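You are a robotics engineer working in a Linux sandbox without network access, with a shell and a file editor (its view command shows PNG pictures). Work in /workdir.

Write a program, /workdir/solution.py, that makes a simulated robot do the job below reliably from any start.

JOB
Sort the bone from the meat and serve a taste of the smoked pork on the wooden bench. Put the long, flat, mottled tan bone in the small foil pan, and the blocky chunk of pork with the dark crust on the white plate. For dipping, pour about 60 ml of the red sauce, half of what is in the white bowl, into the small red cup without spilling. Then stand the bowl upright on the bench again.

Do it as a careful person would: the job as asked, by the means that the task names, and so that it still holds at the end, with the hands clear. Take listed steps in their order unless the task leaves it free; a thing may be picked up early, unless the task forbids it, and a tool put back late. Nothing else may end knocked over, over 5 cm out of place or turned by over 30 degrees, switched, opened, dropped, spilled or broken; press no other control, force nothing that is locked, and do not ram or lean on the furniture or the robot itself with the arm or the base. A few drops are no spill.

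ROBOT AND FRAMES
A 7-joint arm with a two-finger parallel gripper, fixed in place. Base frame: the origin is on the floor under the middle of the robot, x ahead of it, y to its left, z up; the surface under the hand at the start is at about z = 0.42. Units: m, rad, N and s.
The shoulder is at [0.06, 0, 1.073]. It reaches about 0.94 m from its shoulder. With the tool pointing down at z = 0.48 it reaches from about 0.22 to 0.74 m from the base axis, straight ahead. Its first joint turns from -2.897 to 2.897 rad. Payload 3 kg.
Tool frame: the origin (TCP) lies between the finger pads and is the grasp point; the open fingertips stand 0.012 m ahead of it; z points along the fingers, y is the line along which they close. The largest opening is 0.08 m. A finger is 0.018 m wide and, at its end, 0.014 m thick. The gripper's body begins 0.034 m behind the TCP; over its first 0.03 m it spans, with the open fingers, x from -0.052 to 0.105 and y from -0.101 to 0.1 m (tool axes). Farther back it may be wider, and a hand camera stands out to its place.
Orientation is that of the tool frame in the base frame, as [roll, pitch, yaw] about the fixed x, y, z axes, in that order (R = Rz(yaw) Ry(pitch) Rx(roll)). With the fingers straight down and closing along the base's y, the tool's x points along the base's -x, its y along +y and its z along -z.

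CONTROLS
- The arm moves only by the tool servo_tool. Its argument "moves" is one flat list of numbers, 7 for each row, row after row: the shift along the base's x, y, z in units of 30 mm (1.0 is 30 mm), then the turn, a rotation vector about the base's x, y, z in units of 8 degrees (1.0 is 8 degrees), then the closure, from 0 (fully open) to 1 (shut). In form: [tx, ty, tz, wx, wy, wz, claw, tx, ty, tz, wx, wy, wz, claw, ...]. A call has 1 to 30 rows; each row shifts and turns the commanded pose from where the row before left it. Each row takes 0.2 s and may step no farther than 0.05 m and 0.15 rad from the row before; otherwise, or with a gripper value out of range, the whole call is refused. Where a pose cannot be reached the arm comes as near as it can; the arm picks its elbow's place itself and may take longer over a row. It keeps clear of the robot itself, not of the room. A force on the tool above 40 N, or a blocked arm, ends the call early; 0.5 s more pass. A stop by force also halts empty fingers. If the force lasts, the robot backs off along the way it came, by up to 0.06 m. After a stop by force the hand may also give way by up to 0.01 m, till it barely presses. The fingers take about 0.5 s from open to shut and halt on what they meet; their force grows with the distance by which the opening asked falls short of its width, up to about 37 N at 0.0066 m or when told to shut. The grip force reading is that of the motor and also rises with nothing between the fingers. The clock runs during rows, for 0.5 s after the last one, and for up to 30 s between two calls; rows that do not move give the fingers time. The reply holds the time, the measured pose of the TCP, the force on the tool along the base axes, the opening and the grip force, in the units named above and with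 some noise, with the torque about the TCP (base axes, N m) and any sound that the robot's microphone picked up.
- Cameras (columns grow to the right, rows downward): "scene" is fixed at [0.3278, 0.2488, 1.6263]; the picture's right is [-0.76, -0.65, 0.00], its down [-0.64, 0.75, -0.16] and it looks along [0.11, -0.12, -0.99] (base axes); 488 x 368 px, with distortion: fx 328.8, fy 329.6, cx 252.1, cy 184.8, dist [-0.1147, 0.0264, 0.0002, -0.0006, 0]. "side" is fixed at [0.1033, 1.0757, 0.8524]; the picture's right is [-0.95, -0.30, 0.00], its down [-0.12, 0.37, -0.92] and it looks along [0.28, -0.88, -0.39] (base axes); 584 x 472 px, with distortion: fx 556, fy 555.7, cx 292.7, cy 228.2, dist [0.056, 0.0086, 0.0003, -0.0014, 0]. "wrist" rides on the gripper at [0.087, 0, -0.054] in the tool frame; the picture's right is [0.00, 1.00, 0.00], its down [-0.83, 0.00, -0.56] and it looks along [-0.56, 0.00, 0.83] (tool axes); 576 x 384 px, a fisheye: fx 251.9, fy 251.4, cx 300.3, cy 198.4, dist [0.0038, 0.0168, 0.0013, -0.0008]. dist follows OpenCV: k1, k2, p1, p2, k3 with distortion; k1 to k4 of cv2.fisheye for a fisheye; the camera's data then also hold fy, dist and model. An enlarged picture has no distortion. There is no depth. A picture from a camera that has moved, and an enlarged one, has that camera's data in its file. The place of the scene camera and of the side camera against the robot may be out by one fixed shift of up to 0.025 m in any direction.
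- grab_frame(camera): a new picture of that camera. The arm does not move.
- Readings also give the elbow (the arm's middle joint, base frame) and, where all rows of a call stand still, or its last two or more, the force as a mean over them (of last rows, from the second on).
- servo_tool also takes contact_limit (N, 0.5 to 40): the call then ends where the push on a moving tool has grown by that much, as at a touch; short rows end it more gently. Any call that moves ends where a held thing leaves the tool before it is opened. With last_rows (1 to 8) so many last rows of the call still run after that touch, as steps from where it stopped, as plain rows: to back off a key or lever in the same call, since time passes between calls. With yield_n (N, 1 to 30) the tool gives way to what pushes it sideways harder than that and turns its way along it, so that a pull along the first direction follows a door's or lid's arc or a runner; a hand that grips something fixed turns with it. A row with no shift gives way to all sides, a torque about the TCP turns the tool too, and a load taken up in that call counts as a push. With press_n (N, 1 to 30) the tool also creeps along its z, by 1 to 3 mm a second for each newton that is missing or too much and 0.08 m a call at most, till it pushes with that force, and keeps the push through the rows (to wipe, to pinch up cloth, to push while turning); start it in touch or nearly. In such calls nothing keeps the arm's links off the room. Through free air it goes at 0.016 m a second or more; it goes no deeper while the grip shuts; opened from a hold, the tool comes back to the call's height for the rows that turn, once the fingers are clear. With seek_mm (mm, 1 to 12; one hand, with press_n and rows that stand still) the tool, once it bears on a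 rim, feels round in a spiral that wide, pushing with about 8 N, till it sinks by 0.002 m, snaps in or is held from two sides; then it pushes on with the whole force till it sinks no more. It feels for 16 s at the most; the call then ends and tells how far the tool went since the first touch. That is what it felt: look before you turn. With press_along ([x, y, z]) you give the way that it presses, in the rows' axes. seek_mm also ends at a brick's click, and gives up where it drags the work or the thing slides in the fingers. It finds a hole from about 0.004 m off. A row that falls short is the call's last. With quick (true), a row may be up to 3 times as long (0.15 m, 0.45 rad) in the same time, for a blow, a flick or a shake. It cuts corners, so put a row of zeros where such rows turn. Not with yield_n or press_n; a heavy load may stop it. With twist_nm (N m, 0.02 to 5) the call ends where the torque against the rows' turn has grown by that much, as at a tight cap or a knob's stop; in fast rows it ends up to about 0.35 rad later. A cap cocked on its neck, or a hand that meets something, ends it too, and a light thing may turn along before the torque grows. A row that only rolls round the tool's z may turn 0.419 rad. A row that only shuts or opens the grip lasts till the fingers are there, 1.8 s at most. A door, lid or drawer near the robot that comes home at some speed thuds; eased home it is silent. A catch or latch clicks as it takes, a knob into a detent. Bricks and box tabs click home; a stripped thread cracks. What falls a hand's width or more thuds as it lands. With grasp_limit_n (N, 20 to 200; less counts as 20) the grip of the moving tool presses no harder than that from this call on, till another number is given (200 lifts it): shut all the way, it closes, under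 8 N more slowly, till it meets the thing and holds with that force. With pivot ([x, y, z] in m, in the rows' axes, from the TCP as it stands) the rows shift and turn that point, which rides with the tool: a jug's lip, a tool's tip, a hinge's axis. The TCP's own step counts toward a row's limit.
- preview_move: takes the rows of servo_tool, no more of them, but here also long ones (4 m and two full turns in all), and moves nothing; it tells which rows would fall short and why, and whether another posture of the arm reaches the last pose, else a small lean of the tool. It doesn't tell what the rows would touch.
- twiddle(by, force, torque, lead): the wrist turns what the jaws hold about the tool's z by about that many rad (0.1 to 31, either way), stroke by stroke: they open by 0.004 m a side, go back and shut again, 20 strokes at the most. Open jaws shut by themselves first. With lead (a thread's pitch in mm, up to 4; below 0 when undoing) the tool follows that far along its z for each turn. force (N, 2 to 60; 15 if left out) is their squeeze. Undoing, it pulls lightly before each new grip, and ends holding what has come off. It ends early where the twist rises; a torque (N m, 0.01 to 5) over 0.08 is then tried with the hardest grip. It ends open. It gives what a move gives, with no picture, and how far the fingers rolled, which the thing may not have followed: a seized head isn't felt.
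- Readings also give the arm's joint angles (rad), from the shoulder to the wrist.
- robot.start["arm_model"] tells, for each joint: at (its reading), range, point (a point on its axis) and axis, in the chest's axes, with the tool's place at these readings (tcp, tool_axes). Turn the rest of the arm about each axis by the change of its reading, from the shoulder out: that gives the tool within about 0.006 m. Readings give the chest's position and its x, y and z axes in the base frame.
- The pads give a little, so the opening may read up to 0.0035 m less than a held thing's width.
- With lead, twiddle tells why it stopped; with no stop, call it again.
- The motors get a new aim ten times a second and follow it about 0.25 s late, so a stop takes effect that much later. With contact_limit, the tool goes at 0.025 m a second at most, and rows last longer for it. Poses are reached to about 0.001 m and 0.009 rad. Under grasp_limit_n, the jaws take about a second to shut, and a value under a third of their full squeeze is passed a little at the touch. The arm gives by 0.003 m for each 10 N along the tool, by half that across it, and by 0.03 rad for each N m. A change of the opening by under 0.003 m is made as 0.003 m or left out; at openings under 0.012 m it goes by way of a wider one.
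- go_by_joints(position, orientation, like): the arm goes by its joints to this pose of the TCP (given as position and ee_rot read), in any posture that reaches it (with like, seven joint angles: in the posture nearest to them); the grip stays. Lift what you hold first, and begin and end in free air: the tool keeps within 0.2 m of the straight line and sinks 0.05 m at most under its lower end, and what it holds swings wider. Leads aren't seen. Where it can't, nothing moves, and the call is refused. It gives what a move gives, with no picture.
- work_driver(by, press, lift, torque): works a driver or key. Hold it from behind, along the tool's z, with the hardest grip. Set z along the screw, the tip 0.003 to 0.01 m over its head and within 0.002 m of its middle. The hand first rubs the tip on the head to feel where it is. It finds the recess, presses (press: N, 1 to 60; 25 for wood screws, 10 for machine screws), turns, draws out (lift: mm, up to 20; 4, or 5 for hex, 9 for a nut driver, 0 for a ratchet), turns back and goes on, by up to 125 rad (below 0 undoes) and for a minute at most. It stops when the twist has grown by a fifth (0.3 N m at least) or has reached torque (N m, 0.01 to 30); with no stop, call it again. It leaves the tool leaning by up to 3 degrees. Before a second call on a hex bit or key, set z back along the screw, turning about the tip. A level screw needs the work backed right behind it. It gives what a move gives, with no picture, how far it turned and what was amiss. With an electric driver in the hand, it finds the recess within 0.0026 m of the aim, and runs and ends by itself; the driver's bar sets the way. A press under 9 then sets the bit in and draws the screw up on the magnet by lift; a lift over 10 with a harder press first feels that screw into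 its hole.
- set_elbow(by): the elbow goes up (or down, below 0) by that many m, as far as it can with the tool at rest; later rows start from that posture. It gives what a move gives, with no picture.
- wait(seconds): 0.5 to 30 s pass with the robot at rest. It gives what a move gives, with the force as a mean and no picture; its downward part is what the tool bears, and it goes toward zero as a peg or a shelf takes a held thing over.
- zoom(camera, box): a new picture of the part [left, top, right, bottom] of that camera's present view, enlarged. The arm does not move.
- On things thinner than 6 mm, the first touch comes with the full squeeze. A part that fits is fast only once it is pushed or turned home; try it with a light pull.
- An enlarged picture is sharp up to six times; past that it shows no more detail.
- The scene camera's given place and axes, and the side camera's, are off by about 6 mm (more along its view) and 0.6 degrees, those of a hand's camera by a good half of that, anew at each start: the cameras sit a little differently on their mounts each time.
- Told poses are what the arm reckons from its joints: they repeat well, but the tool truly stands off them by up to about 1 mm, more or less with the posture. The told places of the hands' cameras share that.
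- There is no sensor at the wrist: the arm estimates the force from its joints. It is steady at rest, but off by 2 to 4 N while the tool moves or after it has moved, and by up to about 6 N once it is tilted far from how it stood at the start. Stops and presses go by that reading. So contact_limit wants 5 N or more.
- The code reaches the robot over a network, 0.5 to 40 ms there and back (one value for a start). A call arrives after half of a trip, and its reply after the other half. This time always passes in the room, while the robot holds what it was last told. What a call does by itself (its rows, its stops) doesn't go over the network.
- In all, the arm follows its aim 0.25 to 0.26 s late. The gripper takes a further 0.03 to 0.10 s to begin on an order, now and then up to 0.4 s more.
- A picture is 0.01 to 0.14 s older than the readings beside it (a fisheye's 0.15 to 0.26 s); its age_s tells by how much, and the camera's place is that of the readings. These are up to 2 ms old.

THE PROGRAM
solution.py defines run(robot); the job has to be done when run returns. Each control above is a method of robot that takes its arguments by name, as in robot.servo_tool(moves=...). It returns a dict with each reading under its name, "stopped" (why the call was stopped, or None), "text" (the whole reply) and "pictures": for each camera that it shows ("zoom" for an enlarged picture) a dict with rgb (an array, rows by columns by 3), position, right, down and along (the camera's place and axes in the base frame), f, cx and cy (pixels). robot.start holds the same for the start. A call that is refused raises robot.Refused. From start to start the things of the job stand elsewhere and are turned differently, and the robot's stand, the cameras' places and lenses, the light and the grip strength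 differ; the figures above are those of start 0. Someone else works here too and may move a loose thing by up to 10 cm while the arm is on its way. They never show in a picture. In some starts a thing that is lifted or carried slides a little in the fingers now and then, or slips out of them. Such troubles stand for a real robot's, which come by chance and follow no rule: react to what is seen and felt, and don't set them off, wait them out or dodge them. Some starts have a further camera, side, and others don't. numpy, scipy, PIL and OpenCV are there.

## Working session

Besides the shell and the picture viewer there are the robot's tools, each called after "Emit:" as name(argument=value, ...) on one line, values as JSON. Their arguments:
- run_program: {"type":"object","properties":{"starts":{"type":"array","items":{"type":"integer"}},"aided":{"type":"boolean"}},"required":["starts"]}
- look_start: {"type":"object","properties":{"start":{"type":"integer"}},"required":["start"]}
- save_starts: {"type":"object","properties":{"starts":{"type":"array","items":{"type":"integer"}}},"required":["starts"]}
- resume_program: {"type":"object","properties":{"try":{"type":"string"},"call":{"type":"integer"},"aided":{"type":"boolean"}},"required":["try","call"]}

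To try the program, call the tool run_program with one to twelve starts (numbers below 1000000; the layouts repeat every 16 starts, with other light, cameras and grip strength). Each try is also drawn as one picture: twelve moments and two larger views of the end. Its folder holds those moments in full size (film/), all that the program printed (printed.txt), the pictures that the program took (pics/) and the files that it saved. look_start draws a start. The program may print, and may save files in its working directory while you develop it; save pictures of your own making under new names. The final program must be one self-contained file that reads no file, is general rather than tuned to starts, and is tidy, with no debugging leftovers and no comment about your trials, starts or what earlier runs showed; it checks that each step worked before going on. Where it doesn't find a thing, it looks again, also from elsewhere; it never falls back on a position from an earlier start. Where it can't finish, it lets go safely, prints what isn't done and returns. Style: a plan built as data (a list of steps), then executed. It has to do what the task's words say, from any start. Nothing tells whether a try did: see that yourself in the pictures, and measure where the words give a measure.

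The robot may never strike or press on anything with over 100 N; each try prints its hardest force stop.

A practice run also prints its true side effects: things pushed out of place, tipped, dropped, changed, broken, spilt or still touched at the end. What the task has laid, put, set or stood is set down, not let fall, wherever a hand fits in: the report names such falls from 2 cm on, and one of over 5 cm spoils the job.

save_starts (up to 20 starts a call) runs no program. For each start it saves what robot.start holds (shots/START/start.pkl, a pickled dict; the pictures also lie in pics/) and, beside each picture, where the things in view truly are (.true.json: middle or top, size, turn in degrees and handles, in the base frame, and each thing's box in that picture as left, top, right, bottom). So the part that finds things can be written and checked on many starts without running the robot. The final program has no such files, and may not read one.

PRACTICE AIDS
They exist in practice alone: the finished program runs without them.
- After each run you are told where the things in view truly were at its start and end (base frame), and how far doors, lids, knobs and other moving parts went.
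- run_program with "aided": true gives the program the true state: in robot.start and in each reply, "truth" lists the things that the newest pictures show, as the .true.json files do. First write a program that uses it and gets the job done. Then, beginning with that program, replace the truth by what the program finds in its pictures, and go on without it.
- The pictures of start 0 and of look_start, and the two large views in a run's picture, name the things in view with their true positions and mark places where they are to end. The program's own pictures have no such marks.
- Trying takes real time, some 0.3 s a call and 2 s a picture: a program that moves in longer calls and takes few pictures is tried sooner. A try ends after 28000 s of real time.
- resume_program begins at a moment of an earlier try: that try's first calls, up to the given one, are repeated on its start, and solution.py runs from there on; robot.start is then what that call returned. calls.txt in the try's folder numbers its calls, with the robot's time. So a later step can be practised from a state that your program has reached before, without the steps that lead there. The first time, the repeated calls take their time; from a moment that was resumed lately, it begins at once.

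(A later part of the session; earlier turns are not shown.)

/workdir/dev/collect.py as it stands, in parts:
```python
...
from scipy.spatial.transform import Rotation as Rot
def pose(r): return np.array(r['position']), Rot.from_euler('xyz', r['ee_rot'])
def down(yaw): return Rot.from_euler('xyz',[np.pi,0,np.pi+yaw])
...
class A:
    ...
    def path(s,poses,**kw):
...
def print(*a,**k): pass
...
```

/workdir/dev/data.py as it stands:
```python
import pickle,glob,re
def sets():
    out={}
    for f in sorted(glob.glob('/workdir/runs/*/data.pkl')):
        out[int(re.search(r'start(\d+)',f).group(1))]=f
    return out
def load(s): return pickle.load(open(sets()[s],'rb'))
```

View /workdir/view/a.png

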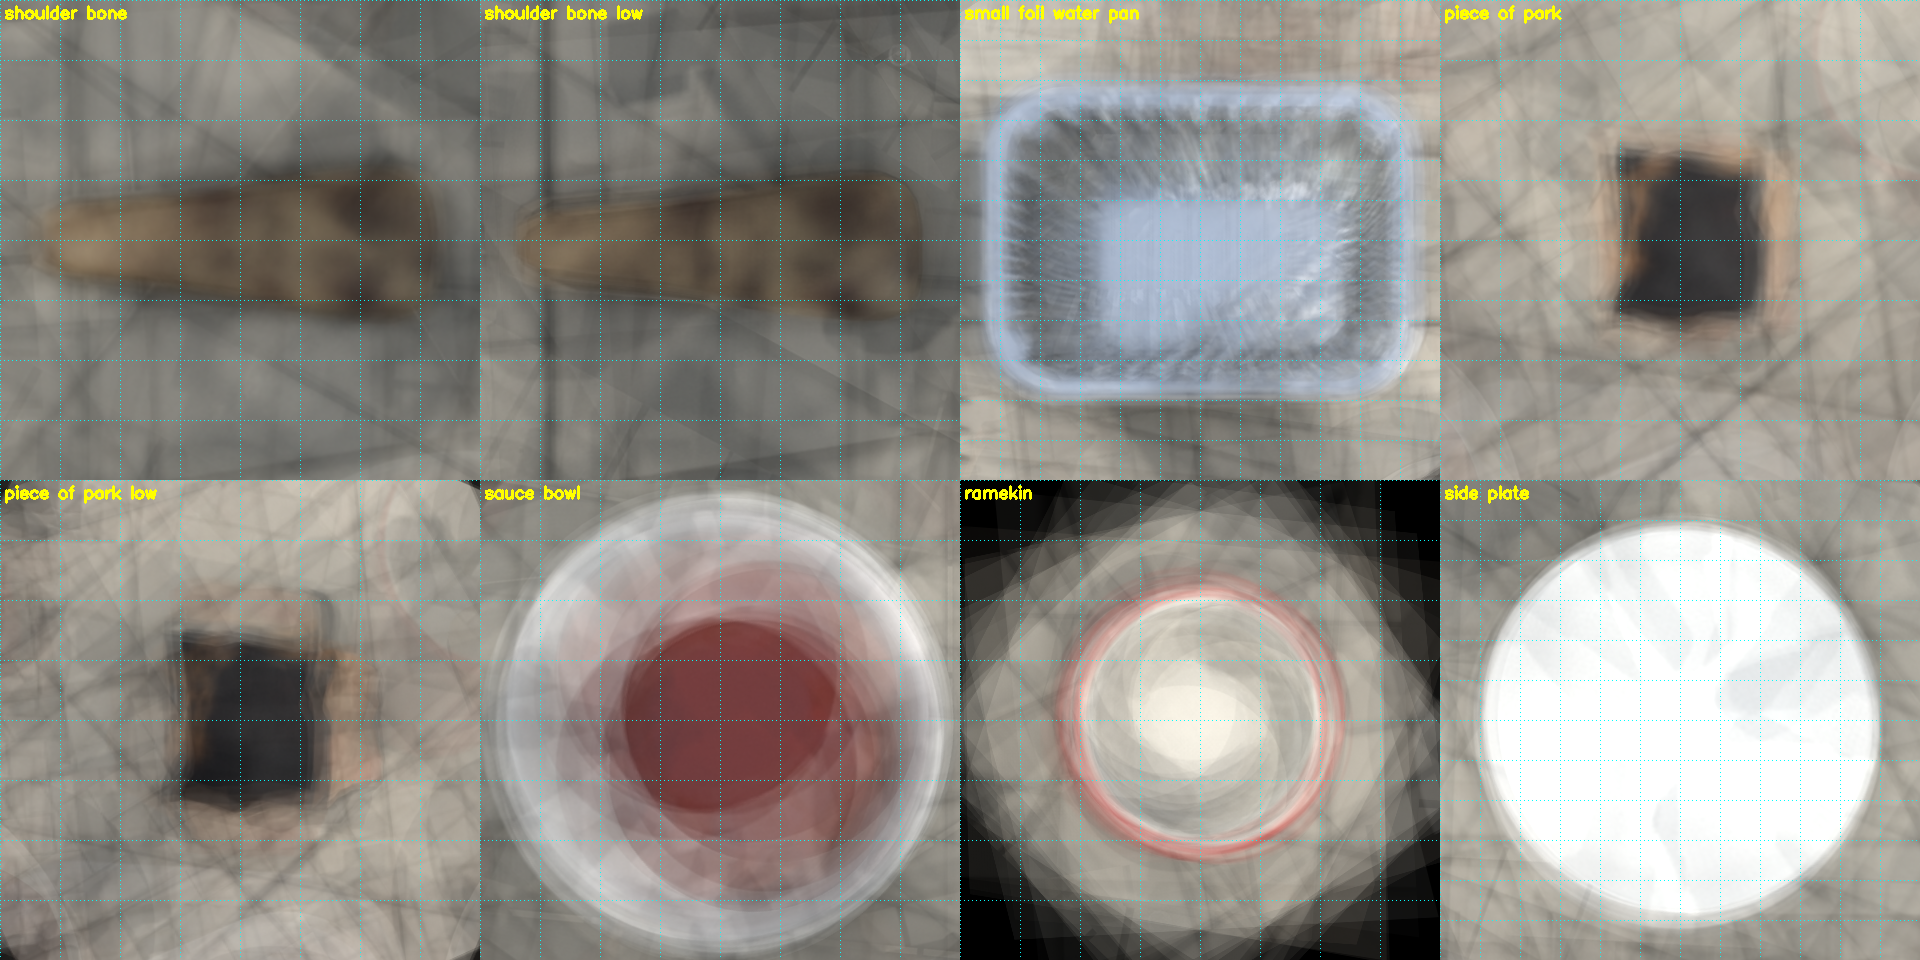

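```bash
cd /workdir; mkdir -p src; cat > src/a_geometry.py <<'E'
"""Puts the bone in the foil pan and the pork on the plate, then pours a measure of sauce into the cup.

The job is the list PLAN at the end of the file. Things are found with the wrist camera by matching
their shapes and colours in pictures laid flat on the bench. Units are m, rad and ml.
"""
from collections import namedtuple
from itertools import product

import cv2
import numpy as np
from scipy.optimize import least_squares, minimize
from scipy.spatial.transform import Rotation

Pose = namedtuple("Pose", "p R")
Thing = namedtuple("Thing", "name xy yaw base score")
Rim = namedtuple("Rim", "centre axis")

UP = np.array([0.0, 0.0, 1.0])
BENCH = 0.42
SHOULDER = np.array([0.06, 0.0, 1.073])

RADIUS = {"bowl": 0.075, "cup": 0.045, "plate": 0.1}
HEIGHT = {"bowl": 0.061, "cup": 0.046, "plate": 0.02, "pan": 0.05, "pork": 0.054, "bone": 0.014}
# Height of a dish's surface against the signed distance from its outline.
HOLLOW = {"pan": ([-0.034, -0.011, 0.0], [0.002, 0.05, 0.05]),
          "plate": ([-0.04, -0.02, 0.0], [0.009, 0.013, 0.02])}
# Radius against height over the foot.
INSIDE = {"bowl": ([0.0095, 0.0105, 0.0135, 0.018, 0.0245, 0.033, 0.042, 0.052, 0.061],
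                   [0.0, 0.030, 0.044, 0.053, 0.060, 0.0642, 0.067, 0.0695, 0.0722]),
          "cup": ([0.005, 0.036, 0.046], [0.037, 0.039, 0.040])}
BOWL_OUTSIDE = ([0.0, 0.007, 0.0105, 0.016, 0.023, 0.032, 0.042, 0.052, 0.061],
                [0.034, 0.034, 0.045, 0.055, 0.062, 0.0668, 0.070, 0.0725, 0.075])
BOWL_FLARE = np.radians(14)
CUP_GLAZE_EDGE = 0.0415  # radius at which the white of the cup's rim meets the red


class Trouble(Exception):
    """A step did not work out."""


# ---------------------------------------------------------------- geometry

def ramp(x, low, high):
    return np.clip((x - low) / (high - low), 0.0, 1.0)


def wrap(angle, period=2 * np.pi):
    return (angle + period / 2) % period - period / 2


def toward(angle):
    """Level unit vector(s) with the given bearing."""
    return np.stack([np.cos(angle), np.sin(angle), np.zeros_like(angle)], -1)


def at(xy, z):
    return np.array([xy[0], xy[1], z])


def azimuth(p):
    return np.arctan2(p[1] - SHOULDER[1], p[0] - SHOULDER[0])


def extent(p):
    return np.hypot(p[0] - SHOULDER[0], p[1] - SHOULDER[1])


def polar(angle, radius, z):
    return at(SHOULDER + radius * toward(angle), z)


def pointing_down(heading):
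    """Fingers down, with the wrist camera looking along the heading."""
    return Rotation.from_euler("xyz", [np.pi, 0.0, np.pi + heading])


def tipped(bearing, angle):
    """The turn that tips an upright axis toward the bearing."""
    return Rotation.from_rotvec(angle * np.cross(UP, toward(bearing)))


def heading_of(pose):
    across = pose.R.apply([0.0, 1.0, 0.0])
    return azimuth(pose.p) + wrap(np.arctan2(-across[0], across[1]) - azimuth(pose.p))


def raised(pose, z):
    return Pose(at(pose.p, z), pose.R)


def circle(rim, radius, angles):
    first = np.cross([0.0, 1.0, 0.0], rim.axis)
    first /= np.linalg.norm(first)
    spokes = np.cos(angles)[:, None] * first + np.sin(angles)[:, None] * np.cross(rim.axis, first)
    return rim.centre + np.multiply.outer(radius, spokes)


def rim_of(thing):
    return Rim(at(thing.xy, thing.base + HEIGHT[thing.name]), UP)


def outline(name, x, y, yaw):
    """Signed distance from a thing's outline seen from above. The bone's yaw points to its wide end."""
    if name in RADIUS:
        return np.hypot(x, y) - RADIUS[name]
    u, v = x * np.cos(yaw) + y * np.sin(yaw), y * np.cos(yaw) - x * np.sin(yaw)
    length, width, corner = {"pan": (0.11, 0.08, 0.035), "pork": (0.027, 0.027, 0.004),
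                             "bone": (0.067, bone_width(u) / 2, 0.009)}[name]
    du, dv = np.abs(u) - length + corner, np.abs(v) - width + corner
    return np.hypot(np.maximum(du, 0), np.maximum(dv, 0)) + np.minimum(np.maximum(du, dv), 0) - corner


def bone_width(along):
    return np.interp(along, [-0.067, 0.05], [0.020, 0.048])


def distance_from(thing, points):
    return outline(thing.name, points[..., 0] - thing.xy[0], points[..., 1] - thing.xy[1], thing.yaw)


def surface(things, points, margin):
    """Height of the highest thing within the margin of each point."""
    top = np.full(points.shape[:-1], BENCH)
    for thing in things:
        d = distance_from(thing, points)
        height = np.interp(d + margin, *HOLLOW[thing.name]) if thing.name in HOLLOW else HEIGHT[thing.name]
        top = np.maximum(top, np.where(d < margin, thing.base + height, BENCH))
    return top


def sauce_up_to(name, level):
    """What an upright vessel holds up to a height over its foot."""
    z = np.linspace(INSIDE[name][0][0], max(level, INSIDE[name][0][0]), 100)
    return float(np.mean(np.pi * np.interp(z, *INSIDE[name]) ** 2) * (z[-1] - z[0]) * 1e6)


def bowl_keeps(tilt):
    """What the bowl can hold at a tilt."""
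    heights, radii = INSIDE["bowl"]
    z = np.linspace(heights[0], heights[-1], 200)[1:]
    r = np.interp(z, heights, radii)
    chord = np.clip((radii[-1] - (heights[-1] - z) / np.tan(max(tilt, 1e-3))) / r, -1, 1)
    return float(np.mean(r * r * (np.arccos(chord) - chord * np.sqrt(1 - chord ** 2))) * (heights[-1] - heights[0]) * 1e6)


def tilt_keeping(ml):
    tilts = np.radians(np.arange(72.0, 5.0, -1.0))
    return float(np.interp(ml, [bowl_keeps(t) for t in tilts], tilts))


def hand_boxes(opening):
    """The hand as boxes (low corner, high corner) in the tool frame."""
    half = opening / 2
    boxes = [([-0.022, -0.101, -0.1], [0.022, 0.101, -0.034])]
    for low, high in (([-0.009, half, -0.014], [0.009, half + 0.014, 0.012]),
                      ([-0.011, half, -0.034], [0.011, half + 0.026, -0.012])):
        boxes += [(low, high), ([low[0], -high[1], low[2]], [high[0], -low[1], high[2]])]
    return np.array(boxes)


E
cat > src/b_vision.py <<'E'
# ---------------------------------------------------------------- pictures

def log_colour(rgb):
    """Red over green, green over blue and brightness, as logarithms."""
    logs = np.log(rgb.astype(np.float32) + 6)
    return np.stack([logs[..., 0] - logs[..., 1], logs[..., 1] - logs[..., 2], logs.mean(-1)], -1)


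def bench_colour(pictures):
    """The colour of the sunlit wood that fills most of the pictures."""
    pixels = np.concatenate([cv2.blur(p["rgb"], (3, 3))[:len(p["rgb"]) * 2 // 3:2, ::2].reshape(-1, 3) for p in pictures])
    colours = log_colour(pixels[pixels.sum(1) > 90])
    light = np.percentile(colours[:, 2], 70)
    return np.append(np.median(colours[np.abs(colours[:, 2] - light) < 0.2, :2], 0), light).astype(np.float32)


class Camera:
    """Projects points. The mount is a correction (shift, turn) of the told place, in the camera's axes."""

    def __init__(self, picture, mount=np.zeros(6)):
        self.data = picture
        axes = np.stack([picture["right"], picture["down"], picture["along"]], 1)
        self.position = picture["position"] + axes @ mount[:3]
        self.axes = axes @ Rotation.from_rotvec(mount[3:]).as_matrix()

    def project(self, points):
        """Columns, rows, and whether each point falls in the picture."""
        x, y, z = np.moveaxis((points - self.position) @ self.axes, -1, 0)
        off_axis = np.arctan2(np.hypot(x, y), z)
        model, k = self.data.get("model"), self.data.get("dist")
        if model == "fisheye":
            t = off_axis ** 2
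            scale = off_axis * (1 + t * (k[0] + t * (k[1] + t * (k[2] + t * k[3])))) / (np.hypot(x, y) + 1e-9)
            a, b, ahead = x * scale, y * scale, off_axis < 1.1
        else:
            a, b, ahead = x / np.maximum(z, 1e-3), y / np.maximum(z, 1e-3), off_axis < (0.85 if model else 1.12)
            if model:
                r = a * a + b * b
                gain = 1 + r * (k[0] + r * (k[1] + r * k[4]))
                a, b = (a * gain + 2 * k[2] * a * b + k[3] * (r + 2 * a * a),
                        b * gain + 2 * k[3] * a * b + k[2] * (r + 2 * b * b))
        column = self.data["cx"] + self.data["f"] * a
        row = self.data["cy"] + self.data.get("fy", self.data["f"]) * b
        rows, columns = self.data["rgb"].shape[:2]
        return column, row, ahead & (column > 1) & (row > 1) & (column < columns - 2) & (row < rows - 2)


class View(Camera):
    """A picture whose colours are measured against the bench's, without the parts that the hand hides."""

    def __init__(self, picture, white, mount=np.zeros(6), tool=None, boxes=()):
        super().__init__(picture, mount)
        self.white, self.tool, self.boxes = white, tool, boxes

    def clear(self, points, boxes):
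        """Whether the lines of sight to the points miss the boxes of the tool frame."""
        free = np.ones(points.shape[:-1], bool)
        if self.tool is not None:
            eye = self.tool.R.inv().apply(self.position - self.tool.p)
            inverse = 1 / ((points - self.position) @ self.tool.R.as_matrix() + 1e-12)
            for low, high in boxes:
                one, other = (low - 0.002 - eye) * inverse, (high + 0.002 - eye) * inverse
                enter, leave = np.minimum(one, other).max(-1), np.maximum(one, other).min(-1)
                free &= (enter > leave) | (enter > 1) | (leave < 0)
        return free

    def sample(self, points, blur=0.7):
        """Colours at a two-dimensional array of points, and whether each is seen."""
        column, row, inside = self.project(points)
        smooth = cv2.GaussianBlur(self.data["rgb"].astype(np.float32), (0, 0), blur)
        colour = log_colour(cv2.remap(smooth, column.astype(np.float32), row.astype(np.float32), cv2.INTER_LINEAR))
        colour -= self.white
        colour[..., :2] -= 0.04 * np.clip(colour[..., 2:], -1, 0)  # shade is bluer than sunlight
        return colour, inside & self.clear(points, self.boxes)

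    def pixels(self, length, point):
        return self.data["f"] * length / np.linalg.norm(point - self.position)


def evidence(colour, kind):
    """How well each colour fits a kind of surface, from 0 to 1."""
    a, b, light = np.moveaxis(colour, -1, 0)
    if kind == "red":
        return ramp(a - 1.3 * b, 0.14, 0.28) * ramp(a, 0.05, 0.12)
    if kind == "tan":
        return ramp(a + b, 0.05, 0.15) * ramp(a - b, 0.11, 0.06)
    if kind == "meat":
        return ramp(a + b, 0.14, 0.28) * ramp(b, 0.02, 0.07) * ramp(a - b, -0.03, 0.03) * ramp(a, 0.6, 0.45)
    if kind == "pork":
        return np.maximum(ramp(a + b, 0.08, 0.2) * ramp(b, 0.0, 0.05) * ramp(a, 0.6, 0.45), ramp(light, -0.8, -1.15))
    return ramp(a + b, -0.08, -0.2) * ramp(light, -0.9, -0.5)  # foil, which mirrors the sky


class Layer:
    """A view laid flat on a level plane."""

    def __init__(self, view, xs, ys, z):
        self.step = xs[1] - xs[0]
        points = np.stack(np.broadcast_arrays(xs[:, None], ys[None, :], z), -1)
        blur = np.clip(0.5 * view.pixels(self.step, points[len(xs) // 2, len(ys) // 2]), 0.7, 4.0)
        self.colour, seen = view.sample(points, blur)
        self.seen = cv2.erode(seen.astype(np.uint8), np.ones((3, 3), np.uint8)).astype(np.float32)
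        dx, dy = np.gradient(self.colour * np.float32([1.5, 1.5, 1.0]), axis=(0, 1))
        strength = (dx * dx + dy * dy).sum(-1) + 0.04 ** 2
        self.edges = (dx * dx - dy * dy).sum(-1) / strength, 2 * (dx * dy).sum(-1) / strength

    def total(self, image, kernel):
        return cv2.filter2D((image * self.seen).astype(np.float32), -1, kernel.astype(np.float32),
                            borderType=cv2.BORDER_CONSTANT)

    def band(self, d, low, high):
        return ramp(d, low - self.step / 2, low + self.step / 2) * ramp(d, high + self.step / 2, high - self.step / 2)

    def cover(self, kernel):
        return self.total(1.0, kernel) / kernel.sum()

    def mean(self, image, d, low, high):
        """The image's mean between two distances from an outline, for each place of the outline."""
        kernel = self.band(d, low, high)
        return self.total(image, kernel) / (kernel.sum() * np.maximum(self.cover(kernel), 0.3))

    def edge(self, d, inset):
        """How well the picture's edges follow an outline, and the part of the outline that is seen."""
        kernel = np.exp(-0.5 * ((d + inset) / max(0.6 * self.step, 0.0011)) ** 2)
        nx, ny = np.gradient(d, self.step)
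        agree = self.total(self.edges[0], kernel * (nx * nx - ny * ny)) + self.total(self.edges[1], kernel * 2 * nx * ny)
        cover = self.cover(kernel)
        return np.maximum(agree, 0) / (kernel.sum() * np.maximum(cover, 0.4)), cover


def match(name, view, xs, ys, yaws, base):
    """The thing's fit at each yaw and place, from 0 to 1, and how much of it the view would show there."""
    top = Layer(view, xs, ys, base + HEIGHT[name] - {"pork": 0.003, "bone": 0.005}.get(name, 0.0))
    size = {"pan": 0.14, "plate": 0.115, "bowl": 0.08, "bone": 0.09}.get(name, 0.058)
    grid = np.arange(-int(size / top.step), int(size / top.step) + 1) * top.step
    light = top.colour[..., 2]
    kind = evidence(top.colour, {"bone": "tan", "pan": "foil", "pork": "pork"}.get(name, "red"))
    if name == "pork":
        foot = Layer(view, xs, ys, base + 0.002)
        kind, meat = np.minimum(kind, evidence(foot.colour, "pork")), evidence(foot.colour, "meat")
        top.seen = top.seen * foot.seen
    fits, covers = [], []
    for yaw in yaws:
        d = outline(name, grid[:, None], grid[None, :], yaw)
        edge, cover = top.edge(d, {"bowl": 0.001, "cup": 0.002}.get(name, 0.0))
        if name == "bowl":
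            fit = edge * ramp(top.mean(kind, d, -1, -0.012), 0.04, 0.2)
        elif name == "cup":
            fit = edge * ramp(top.mean(kind, d, -0.005, 0.006) - top.mean(kind, d, -0.012, -0.007), 0.0, 0.12)
        elif name == "plate":
            fit = edge * ramp(top.mean(light, d, -0.014, -0.003) - top.mean(light, d, 0.003, 0.014), 0.08, 0.3)
        elif name == "pan":
            fit = edge * ramp(top.mean(kind, d, -0.01, 0.0) - top.mean(kind, d, 0.003, 0.012), 0.05, 0.4)
        elif name == "bone":
            fit = (top.mean(kind, d, -1, 0.0) - top.mean(kind, d, 0.002, 0.016)) * (0.8 + 0.2 * edge)
        else:
            fit = (top.mean(kind, d, -1, 0.0) - 0.7 * top.mean(kind, d, 0.002, 0.014)) * (0.6 + 0.4 * edge)
            fit = fit * ramp(top.mean(meat, d, -1, 0.004), 0.02, 0.12)
        fits.append(fit)
        covers.append(cover)
    return np.array(fits), np.array(covers)


def search(name, views, centre, reach, step, yaws, base):
    """The best place of a thing within the reach (along x and y) of the centre."""
    rim = {"pan": 0.14, "plate": 0.115}.get(name, 0.09)
    pad = int(rim / step)
    xs, ys = (centre[k] + step * np.arange(-int(reach[k] / step) - pad, int(reach[k] / step) + pad + 1) for k in (0, 1))
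    total, weights = 0.0, 0.0
    for view in views:
        fit, cover = match(name, view, xs, ys, yaws, base)
        aside = np.hypot(xs[:, None] - view.position[0], ys[None, :] - view.position[1]) / (view.position[2] - base)
        weight = ramp(cover, 0.15, 0.4) * (0.3 + 0.7 * cover) * ramp(aside, 3.0, 1.2)
        total, weights = total + weight * fit, weights + weight
    score = (total / np.maximum(weights, 0.55))[:, pad:-pad, pad:-pad]
    k, i, j = np.unravel_index(np.argmax(score), score.shape)
    return Thing(name, np.array([xs[pad + i], ys[pad + j]]), float(yaws[k]), base, float(score[k, i, j]))


def locate(name, views, centre, reach, base=BENCH):
    """A coarse search and then a fine one."""
    period, count = {"bone": (2 * np.pi, 36), "pan": (np.pi, 30), "pork": (np.pi / 2, 9)}.get(name, (0.0, 1))
    rough = search(name, views, centre, reach, 0.003 if name == "cup" else 0.004, np.arange(count) * period / count, base)
    yaws = rough.yaw + np.linspace(-1, 1, 11 if period else 1) * period / count
    if name == "bone":
        yaws = np.concatenate([yaws, yaws + np.pi])
    step = 0.001 if len(views) == 1 else 0.002
    return search(name, views, rough.xy, (0.008, 0.008), step, yaws, base)


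E
cat > dev/ev1.py <<'E'
import sys,time;sys.path.insert(0,'dev')
import data,numpy as np
exec(open('src/a_geometry.py').read()+open('src/b_vision.py').read())
N={'bone':'shoulder bone','pan':'small foil water pan','pork':'piece of pork','bowl':'sauce bowl','cup':'ramekin','plate':'side plate'}
def err(th,t):
    per={'bone':360,'pan':180,'pork':90}.get(th.name); e=(th.xy-t['centre'][:2])*1e3
    return f"{th.name}:{np.hypot(*e):4.0f}"+(f"/{wrap(np.degrees(th.yaw)-t['yaw'],per):+3.0f}" if per else '')+f" ({th.score:.2f})"
if __name__=='__main__':
  for s in map(int,sys.argv[2:]) if sys.argv[2:] else range(16,32):
    D=data.load(s); white=bench_colour([d[1] for d in D[1:4]])
    V=lambda d: View(d[1],white,tool=Pose(np.array(d[3]['p']),Rotation.from_euler('xyz',d[3]['e'])),boxes=hand_boxes(.08))
    t0=time.time()
    if sys.argv[1]=='s':
        vs=[V(d) for d in D[1:4]]
        print(s,*[err(locate(n,vs,(.45,0),(.4,.7)),D[3][2][N[n]]) for n in N],f'{time.time()-t0:.1f}s')
    else:
        o=[]
        for d in D[4:]:
            n=[k for k in N if N[k] in d[0]][0]; t=d[2][N[n]]
            o.append(err(locate(n,[V(d)],np.array(t['centre'])+[.02,-.03,0],(.13,.13)),t))
        print(s,*o,f'{time.time()-t0:.1f}s')
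E
python3 dev/ev1.py s & python3 dev/ev1.py c > /tmp/c.txt; wait; cat /tmp/c.txt
```

```text
16 bone:   9/ +0 (0.79) pan:  14/ +1 (0.66) pork:   6/ -5 (0.65) bowl:  11 (0.72) cup:   7 (0.90) plate:  10 (0.64) 10.7s
17 bone:   4/ +1 (0.79) pan:   5/ +1 (0.61) pork:   8/ -4 (0.56) bowl:   2 (0.75) cup:   4 (0.82) plate:   3 (0.91) 10.7s
18 bone:   5/ +0 (0.77) pan:   7/ -1 (0.53) pork:   4/ +1 (0.51) bowl:   3 (0.74) cup:   3 (0.70) plate:   6 (0.69) 10.8s
19 bone:   5/ +1 (0.79) pan:   6/ -0 (0.66) pork:   5/ +3 (0.57) bowl:   7 (0.82) cup:   5 (0.83) plate:   3 (0.89) 10.7s
20 bone:   8/ +1 (0.71) pan:   7/ +1 (0.55) pork:   7/ -2 (0.54) bowl:   5 (0.72) cup:   4 (0.79) plate:   4 (0.88) 10.9s
21 bone:   1/ -1 (0.77) pan:   3/ -0 (0.63) pork:   1/ -2 (0.47) bowl:   4 (0.77) cup:   6 (0.73) plate:   6 (0.87) 11.1s
22 bone:   6/ -2 (0.72) pan:   5/ +0 (0.55) pork:   4/ -1 (0.53) bowl:   1 (0.82) cup:   2 (0.90) plate:   7 (0.79) 11.3s
23 bone:  12/ -4 (0.72) pan:  13/ -1 (0.50) pork:  13/ -3 (0.54) bowl:   5 (0.77) cup:   1 (0.88) plate:   7 (0.82) 11.6s
24 bone:   7/ +0 (0.68) pan:  11/ +1 (0.46) pork:   7/ +2 (0.44) bowl:   2 (0.62) cup:   4 (0.62) plate:   3 (0.68) 11.7s
25 bone:   4/ -1 (0.81) pan:   2/ -1 (0.62) pork:   4/ +3 (0.56) bowl:   1 (0.74) cup:   4 (0.76) plate:   6 (0.79) 11.4s
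26 bone:  11/ -1 (0.74) pan:  15/ +2 (0.38) pork:  19/ +0 (0.49) bowl:   4 (0.63) cup:   8 (0.85) plate:   9 (0.72) 12.5s
27 bone:   2/ +1 (0.78) pan:   8/ +1 (0.61) pork:   5/ -1 (0.44) bowl:   4 (0.73) cup:   8 (0.82) plate:   5 (0.75) 12.0s
28 bone:   1/ +1 (0.86) pan:   6/ -0 (0.58) pork:   9/ -1 (0.56) bowl:   4 (0.82) cup:   6 (0.74) plate:   6 (0.83) 11.8s
29 bone:   6/ -1 (0.76) pan:   2/ -0 (0.63) pork:   4/ -4 (0.58) bowl:   2 (0.68) cup:   2 (0.59) plate:   0 (0.77) 11.7s
30 bone:   7/ -2 (0.73) pan:   5/ -2 (0.66) pork:   8/ -5 (0.53) bowl:   3 (0.69) cup:   6 (0.62) plate:   6 (0.71) 11.7s
31 bone:   2/ -0 (0.81) pan:   5/ -1 (0.66) pork:  11/ -3 (0.64) bowl:   2 (0.83) cup:   4 (0.87) plate:   7 (0.69) 11.6s
16 bone:   5/ +0 (0.82) bone:   3/ -2 (0.82) pan:   7/ +0 (0.56) pork:   2/ -3 (0.46) pork:   2/ +1 (0.56) bowl:   2 (0.58) cup:   4 (0.86) plate:  14 (0.36) 3.3s
17 bone:   5/ -1 (0.85) bone:   4/ +1 (0.83) pan:   2/ -0 (0.41) pork:  19/-10 (0.16) pork:   8/ -2 (0.29) bowl:   7 (0.71) cup:   3 (0.93) plate:   4 (0.76) 3.1s
18 bone:   4/ +0 (0.81) bone:   8/ +0 (0.78) pan:   6/ +0 (0.32) pork:   4/ +3 (0.56) pork:   9/ +1 (0.54) bowl:   3 (0.42) cup:   2 (0.91) plate:   4 (0.41) 3.1s
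19 bone:   6/ +1 (0.85) bone:   3/ +1 (0.84) pan:   5/ -0 (0.65) pork:   4/ +3 (0.46) pork:   9/ +1 (0.49) bowl:   6 (0.69) cup:   5 (0.93) plate:   4 (0.63) 3.2s
20 bone:   8/ +1 (0.84) bone:   9/ -1 (0.82) pan:   9/ +1 (0.39) pork:   4/ -4 (0.64) pork:   4/ +0 (0.58) bowl:   6 (0.68) cup:   5 (0.94) plate:   4 (0.71) 3.1s
21 bone:   5/ -1 (0.83) bone:   5/ +1 (0.81) pan:   4/ -0 (0.70) pork:  37/+14 (0.38) pork: 111/+16 (0.58) bowl:   6 (0.62) cup:   5 (0.92) plate:   6 (0.39) 3.2s
22 bone:   0/ +0 (0.81) bone:   4/ +0 (0.83) pan:   2/ -1 (0.66) pork:   0/ +1 (0.57) pork:   3/ +1 (0.49) bowl:   2 (0.66) cup:   2 (0.94) plate:   2 (0.62) 3.2s
23 bone:   3/ -2 (0.83) bone:   9/ +0 (0.79) pan:   7/ -1 (0.45) pork:   4/ -1 (0.37) pork:  44/ -3 (0.40) bowl:   1 (0.73) cup:   4 (0.90) plate:   3 (0.63) 3.1s
24 bone:   3/ +0 (0.80) bone:   4/ +0 (0.77) pan:   8/ +0 (0.33) pork:   2/ +2 (0.61) pork:   7/ +2 (0.51) bowl:   6 (0.43) cup:   2 (0.92) plate:   3 (0.38) 3.1s
25 bone:   2/ -1 (0.82) bone:   4/ -1 (0.81) pan:   3/ +0 (0.62) pork:   2/ -5 (0.56) pork:   3/ -5 (0.60) bowl:   4 (0.61) cup:   2 (0.84) plate:   5 (0.36) 3.2s
26 bone:   9/ -1 (0.80) bone:   9/ +1 (0.76) pan:   8/ +1 (0.43) pork:  24/ -8 (0.27) pork:  27/ -4 (0.31) bowl:   8 (0.42) cup:   4 (0.91) plate:   6 (0.37) 3.2s
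27 bone:   3/ +1 (0.87) bone:   5/ -1 (0.82) pan:   4/ +1 (0.37) pork:   8/ -3 (0.36) pork:   4/ +1 (0.45) bowl:   4 (0.73) cup:   2 (0.93) plate:   5 (0.71) 3.2s
28 bone:   1/ +1 (0.87) bone:   2/ -1 (0.88) pan:   3/ -0 (0.32) pork:   7/ +1 (0.61) pork:   4/ -5 (0.58) bowl:   5 (0.60) cup:   4 (0.92) plate:   4 (0.60) 3.2s
29 bone:   1/ -1 (0.83) bone:   3/ +1 (0.83) pan:   1/ -0 (0.71) pork:   7/ -2 (0.34) pork:   5/ +0 (0.51) bowl:   2 (0.63) cup:   2 (0.91) plate:   3 (0.47) 3.4s
30 bone:   4/ +0 (0.82) bone:   7/ +0 (0.83) pan:   7/ -0 (0.72) pork:   8/ -3 (0.60) pork:   8/ -3 (0.58) bowl:   9 (0.62) cup:   6 (0.92) plate:   6 (0.56) 3.4s
31 bone:   1/ -0 (0.82) bone:   2/ -0 (0.85) pan:   4/ -1 (0.47) pork:   9/ -5 (0.34) pork:  11/-17 (0.36) bowl:   2 (0.74) cup:   2 (0.93) plate:   2 (0.70) 3.3s
```

```bash
cd /workdir && ls -la . src dev && cat src/a_geometry.py
```

```text
.:
total 44
drwxr-xr-x  9 agent agent 4096 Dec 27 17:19 .
drwxr-xr-x 22 root  root  4096 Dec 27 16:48 ..
drwxr-xr-x  2 agent agent 4096 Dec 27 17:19 dev
drwxr-xr-x  2 agent agent 4096 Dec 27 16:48 pics
drwxr-xr-x 21 agent agent 4096 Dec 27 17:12 runs
drwxr-xr-x 18 agent agent 4096 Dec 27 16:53 shots
-rw-r--r--  1 agent agent 4545 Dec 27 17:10 solution.py
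drwxr-xr-x  2 agent agent 4096 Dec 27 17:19 src
drwxr-xr-x  3 agent agent 4096 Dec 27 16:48 start0
drwxr-xr-x  2 agent agent 4096 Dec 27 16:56 view

dev:
total 36
drwxr-xr-x 2 agent agent 4096 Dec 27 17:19 .
drwxr-xr-x 9 agent agent 4096 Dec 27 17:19 ..
-rw-r--r-- 1 agent agent 2728 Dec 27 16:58 base.py
-rw-r--r-- 1 agent agent 1189 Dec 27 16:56 cam.py
-rw-r--r-- 1 agent agent 4545 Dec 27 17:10 collect.py
-rw-r--r-- 1 agent agent  230 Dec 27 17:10 data.py
-rw-r--r-- 1 agent agent 1209 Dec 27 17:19 ev1.py
-rw-r--r-- 1 agent agent  793 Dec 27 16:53 mont.py

src:
total 28
drwxr-xr-x 2 agent agent  4096 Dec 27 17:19 .
drwxr-xr-x 9 agent agent  4096 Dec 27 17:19 ..
-rw-r--r-- 1 agent agent  5838 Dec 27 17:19 a_geometry.py
-rw-r--r-- 1 agent agent 10128 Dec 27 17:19 b_vision.py
"""Puts the bone in the foil pan and the pork on the plate, then pours a measure of sauce into the cup.

The job is the list PLAN at the end of the file. Things are found with the wrist camera by matching
their shapes and colours in pictures laid flat on the bench. Units are m, rad and ml.
"""
from collections import namedtuple
from itertools import product

import cv2
import numpy as np
from scipy.optimize import least_squares, minimize
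from scipy.spatial.transform import Rotation

Pose = namedtuple("Pose", "p R")
Thing = namedtuple("Thing", "name xy yaw base score")
Rim = namedtuple("Rim", "centre axis")

UP = np.array([0.0, 0.0, 1.0])
BENCH = 0.42
SHOULDER = np.array([0.06, 0.0, 1.073])

RADIUS = {"bowl": 0.075, "cup": 0.045, "plate": 0.1}
HEIGHT = {"bowl": 0.061, "cup": 0.046, "plate": 0.02, "pan": 0.05, "pork": 0.054, "bone": 0.014}
# Height of a dish's surface against the signed distance from its outline.
HOLLOW = {"pan": ([-0.034, -0.011, 0.0], [0.002, 0.05, 0.05]),
          "plate": ([-0.04, -0.02, 0.0], [0.009, 0.013, 0.02])}
# Radius against height over the foot.
INSIDE = {"bowl": ([0.0095, 0.0105, 0.0135, 0.018, 0.0245, 0.033, 0.042, 0.052, 0.061],
                   [0.0, 0.030, 0.044, 0.053, 0.060, 0.0642, 0.067, 0.0695, 0.0722]),
          "cup": ([0.005, 0.036, 0.046], [0.037, 0.039, 0.040])}
BOWL_OUTSIDE = ([0.0, 0.007, 0.0105, 0.016, 0.023, 0.032, 0.042, 0.052, 0.061],
                [0.034, 0.034, 0.045, 0.055, 0.062, 0.0668, 0.070, 0.0725, 0.075])
BOWL_FLARE = np.radians(14)
CUP_GLAZE_EDGE = 0.0415  # radius at which the white of the cup's rim meets the red


class Trouble(Exception):
    """A step did not work out."""


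# ---------------------------------------------------------------- geometry

def ramp(x, low, high):
    return np.clip((x - low) / (high - low), 0.0, 1.0)


def wrap(angle, period=2 * np.pi):
    return (angle + period / 2) % period - period / 2


def toward(angle):
    """Level unit vector(s) with the given bearing."""
    return np.stack([np.cos(angle), np.sin(angle), np.zeros_like(angle)], -1)


def at(xy, z):
    return np.array([xy[0], xy[1], z])


def azimuth(p):
    return np.arctan2(p[1] - SHOULDER[1], p[0] - SHOULDER[0])


def extent(p):
    return np.hypot(p[0] - SHOULDER[0], p[1] - SHOULDER[1])


def polar(angle, radius, z):
    return at(SHOULDER + radius * toward(angle), z)


def pointing_down(heading):
    """Fingers down, with the wrist camera looking along the heading."""
    return Rotation.from_euler("xyz", [np.pi, 0.0, np.pi + heading])


def tipped(bearing, angle):
    """The turn that tips an upright axis toward the bearing."""
    return Rotation.from_rotvec(angle * np.cross(UP, toward(bearing)))


def heading_of(pose):
    across = pose.R.apply([0.0, 1.0, 0.0])
    return azimuth(pose.p) + wrap(np.arctan2(-across[0], across[1]) - azimuth(pose.p))


def raised(pose, z):
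    return Pose(at(pose.p, z), pose.R)


def circle(rim, radius, angles):
    first = np.cross([0.0, 1.0, 0.0], rim.axis)
    first /= np.linalg.norm(first)
    spokes = np.cos(angles)[:, None] * first + np.sin(angles)[:, None] * np.cross(rim.axis, first)
    return rim.centre + np.multiply.outer(radius, spokes)


def rim_of(thing):
    return Rim(at(thing.xy, thing.base + HEIGHT[thing.name]), UP)


def outline(name, x, y, yaw):
    """Signed distance from a thing's outline seen from above. The bone's yaw points to its wide end."""
    if name in RADIUS:
        return np.hypot(x, y) - RADIUS[name]
    u, v = x * np.cos(yaw) + y * np.sin(yaw), y * np.cos(yaw) - x * np.sin(yaw)
    length, width, corner = {"pan": (0.11, 0.08, 0.035), "pork": (0.027, 0.027, 0.004),
                             "bone": (0.067, bone_width(u) / 2, 0.009)}[name]
    du, dv = np.abs(u) - length + corner, np.abs(v) - width + corner
    return np.hypot(np.maximum(du, 0), np.maximum(dv, 0)) + np.minimum(np.maximum(du, dv), 0) - corner


def bone_width(along):
    return np.interp(along, [-0.067, 0.05], [0.020, 0.048])


def distance_from(thing, points):
    return outline(thing.name, points[..., 0] - thing.xy[0], points[..., 1] - thing.xy[1], thing.yaw)


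def surface(things, points, margin):
    """Height of the highest thing within the margin of each point."""
    top = np.full(points.shape[:-1], BENCH)
    for thing in things:
        d = distance_from(thing, points)
        height = np.interp(d + margin, *HOLLOW[thing.name]) if thing.name in HOLLOW else HEIGHT[thing.name]
        top = np.maximum(top, np.where(d < margin, thing.base + height, BENCH))
    return top


def sauce_up_to(name, level):
    """What an upright vessel holds up to a height over its foot."""
    z = np.linspace(INSIDE[name][0][0], max(level, INSIDE[name][0][0]), 100)
    return float(np.mean(np.pi * np.interp(z, *INSIDE[name]) ** 2) * (z[-1] - z[0]) * 1e6)


def bowl_keeps(tilt):
    """What the bowl can hold at a tilt."""
    heights, radii = INSIDE["bowl"]
    z = np.linspace(heights[0], heights[-1], 200)[1:]
    r = np.interp(z, heights, radii)
    chord = np.clip((radii[-1] - (heights[-1] - z) / np.tan(max(tilt, 1e-3))) / r, -1, 1)
    return float(np.mean(r * r * (np.arccos(chord) - chord * np.sqrt(1 - chord ** 2))) * (heights[-1] - heights[0]) * 1e6)


def tilt_keeping(ml):
    tilts = np.radians(np.arange(72.0, 5.0, -1.0))
    return float(np.interp(ml, [bowl_keeps(t) for t in tilts], tilts))


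def hand_boxes(opening):
    """The hand as boxes (low corner, high corner) in the tool frame."""
    half = opening / 2
    boxes = [([-0.022, -0.101, -0.1], [0.022, 0.101, -0.034])]
    for low, high in (([-0.009, half, -0.014], [0.009, half + 0.014, 0.012]),
                      ([-0.011, half, -0.034], [0.011, half + 0.026, -0.012])):
        boxes += [(low, high), ([low[0], -high[1], low[2]], [high[0], -low[1], high[2]])]
    return np.array(boxes)
```

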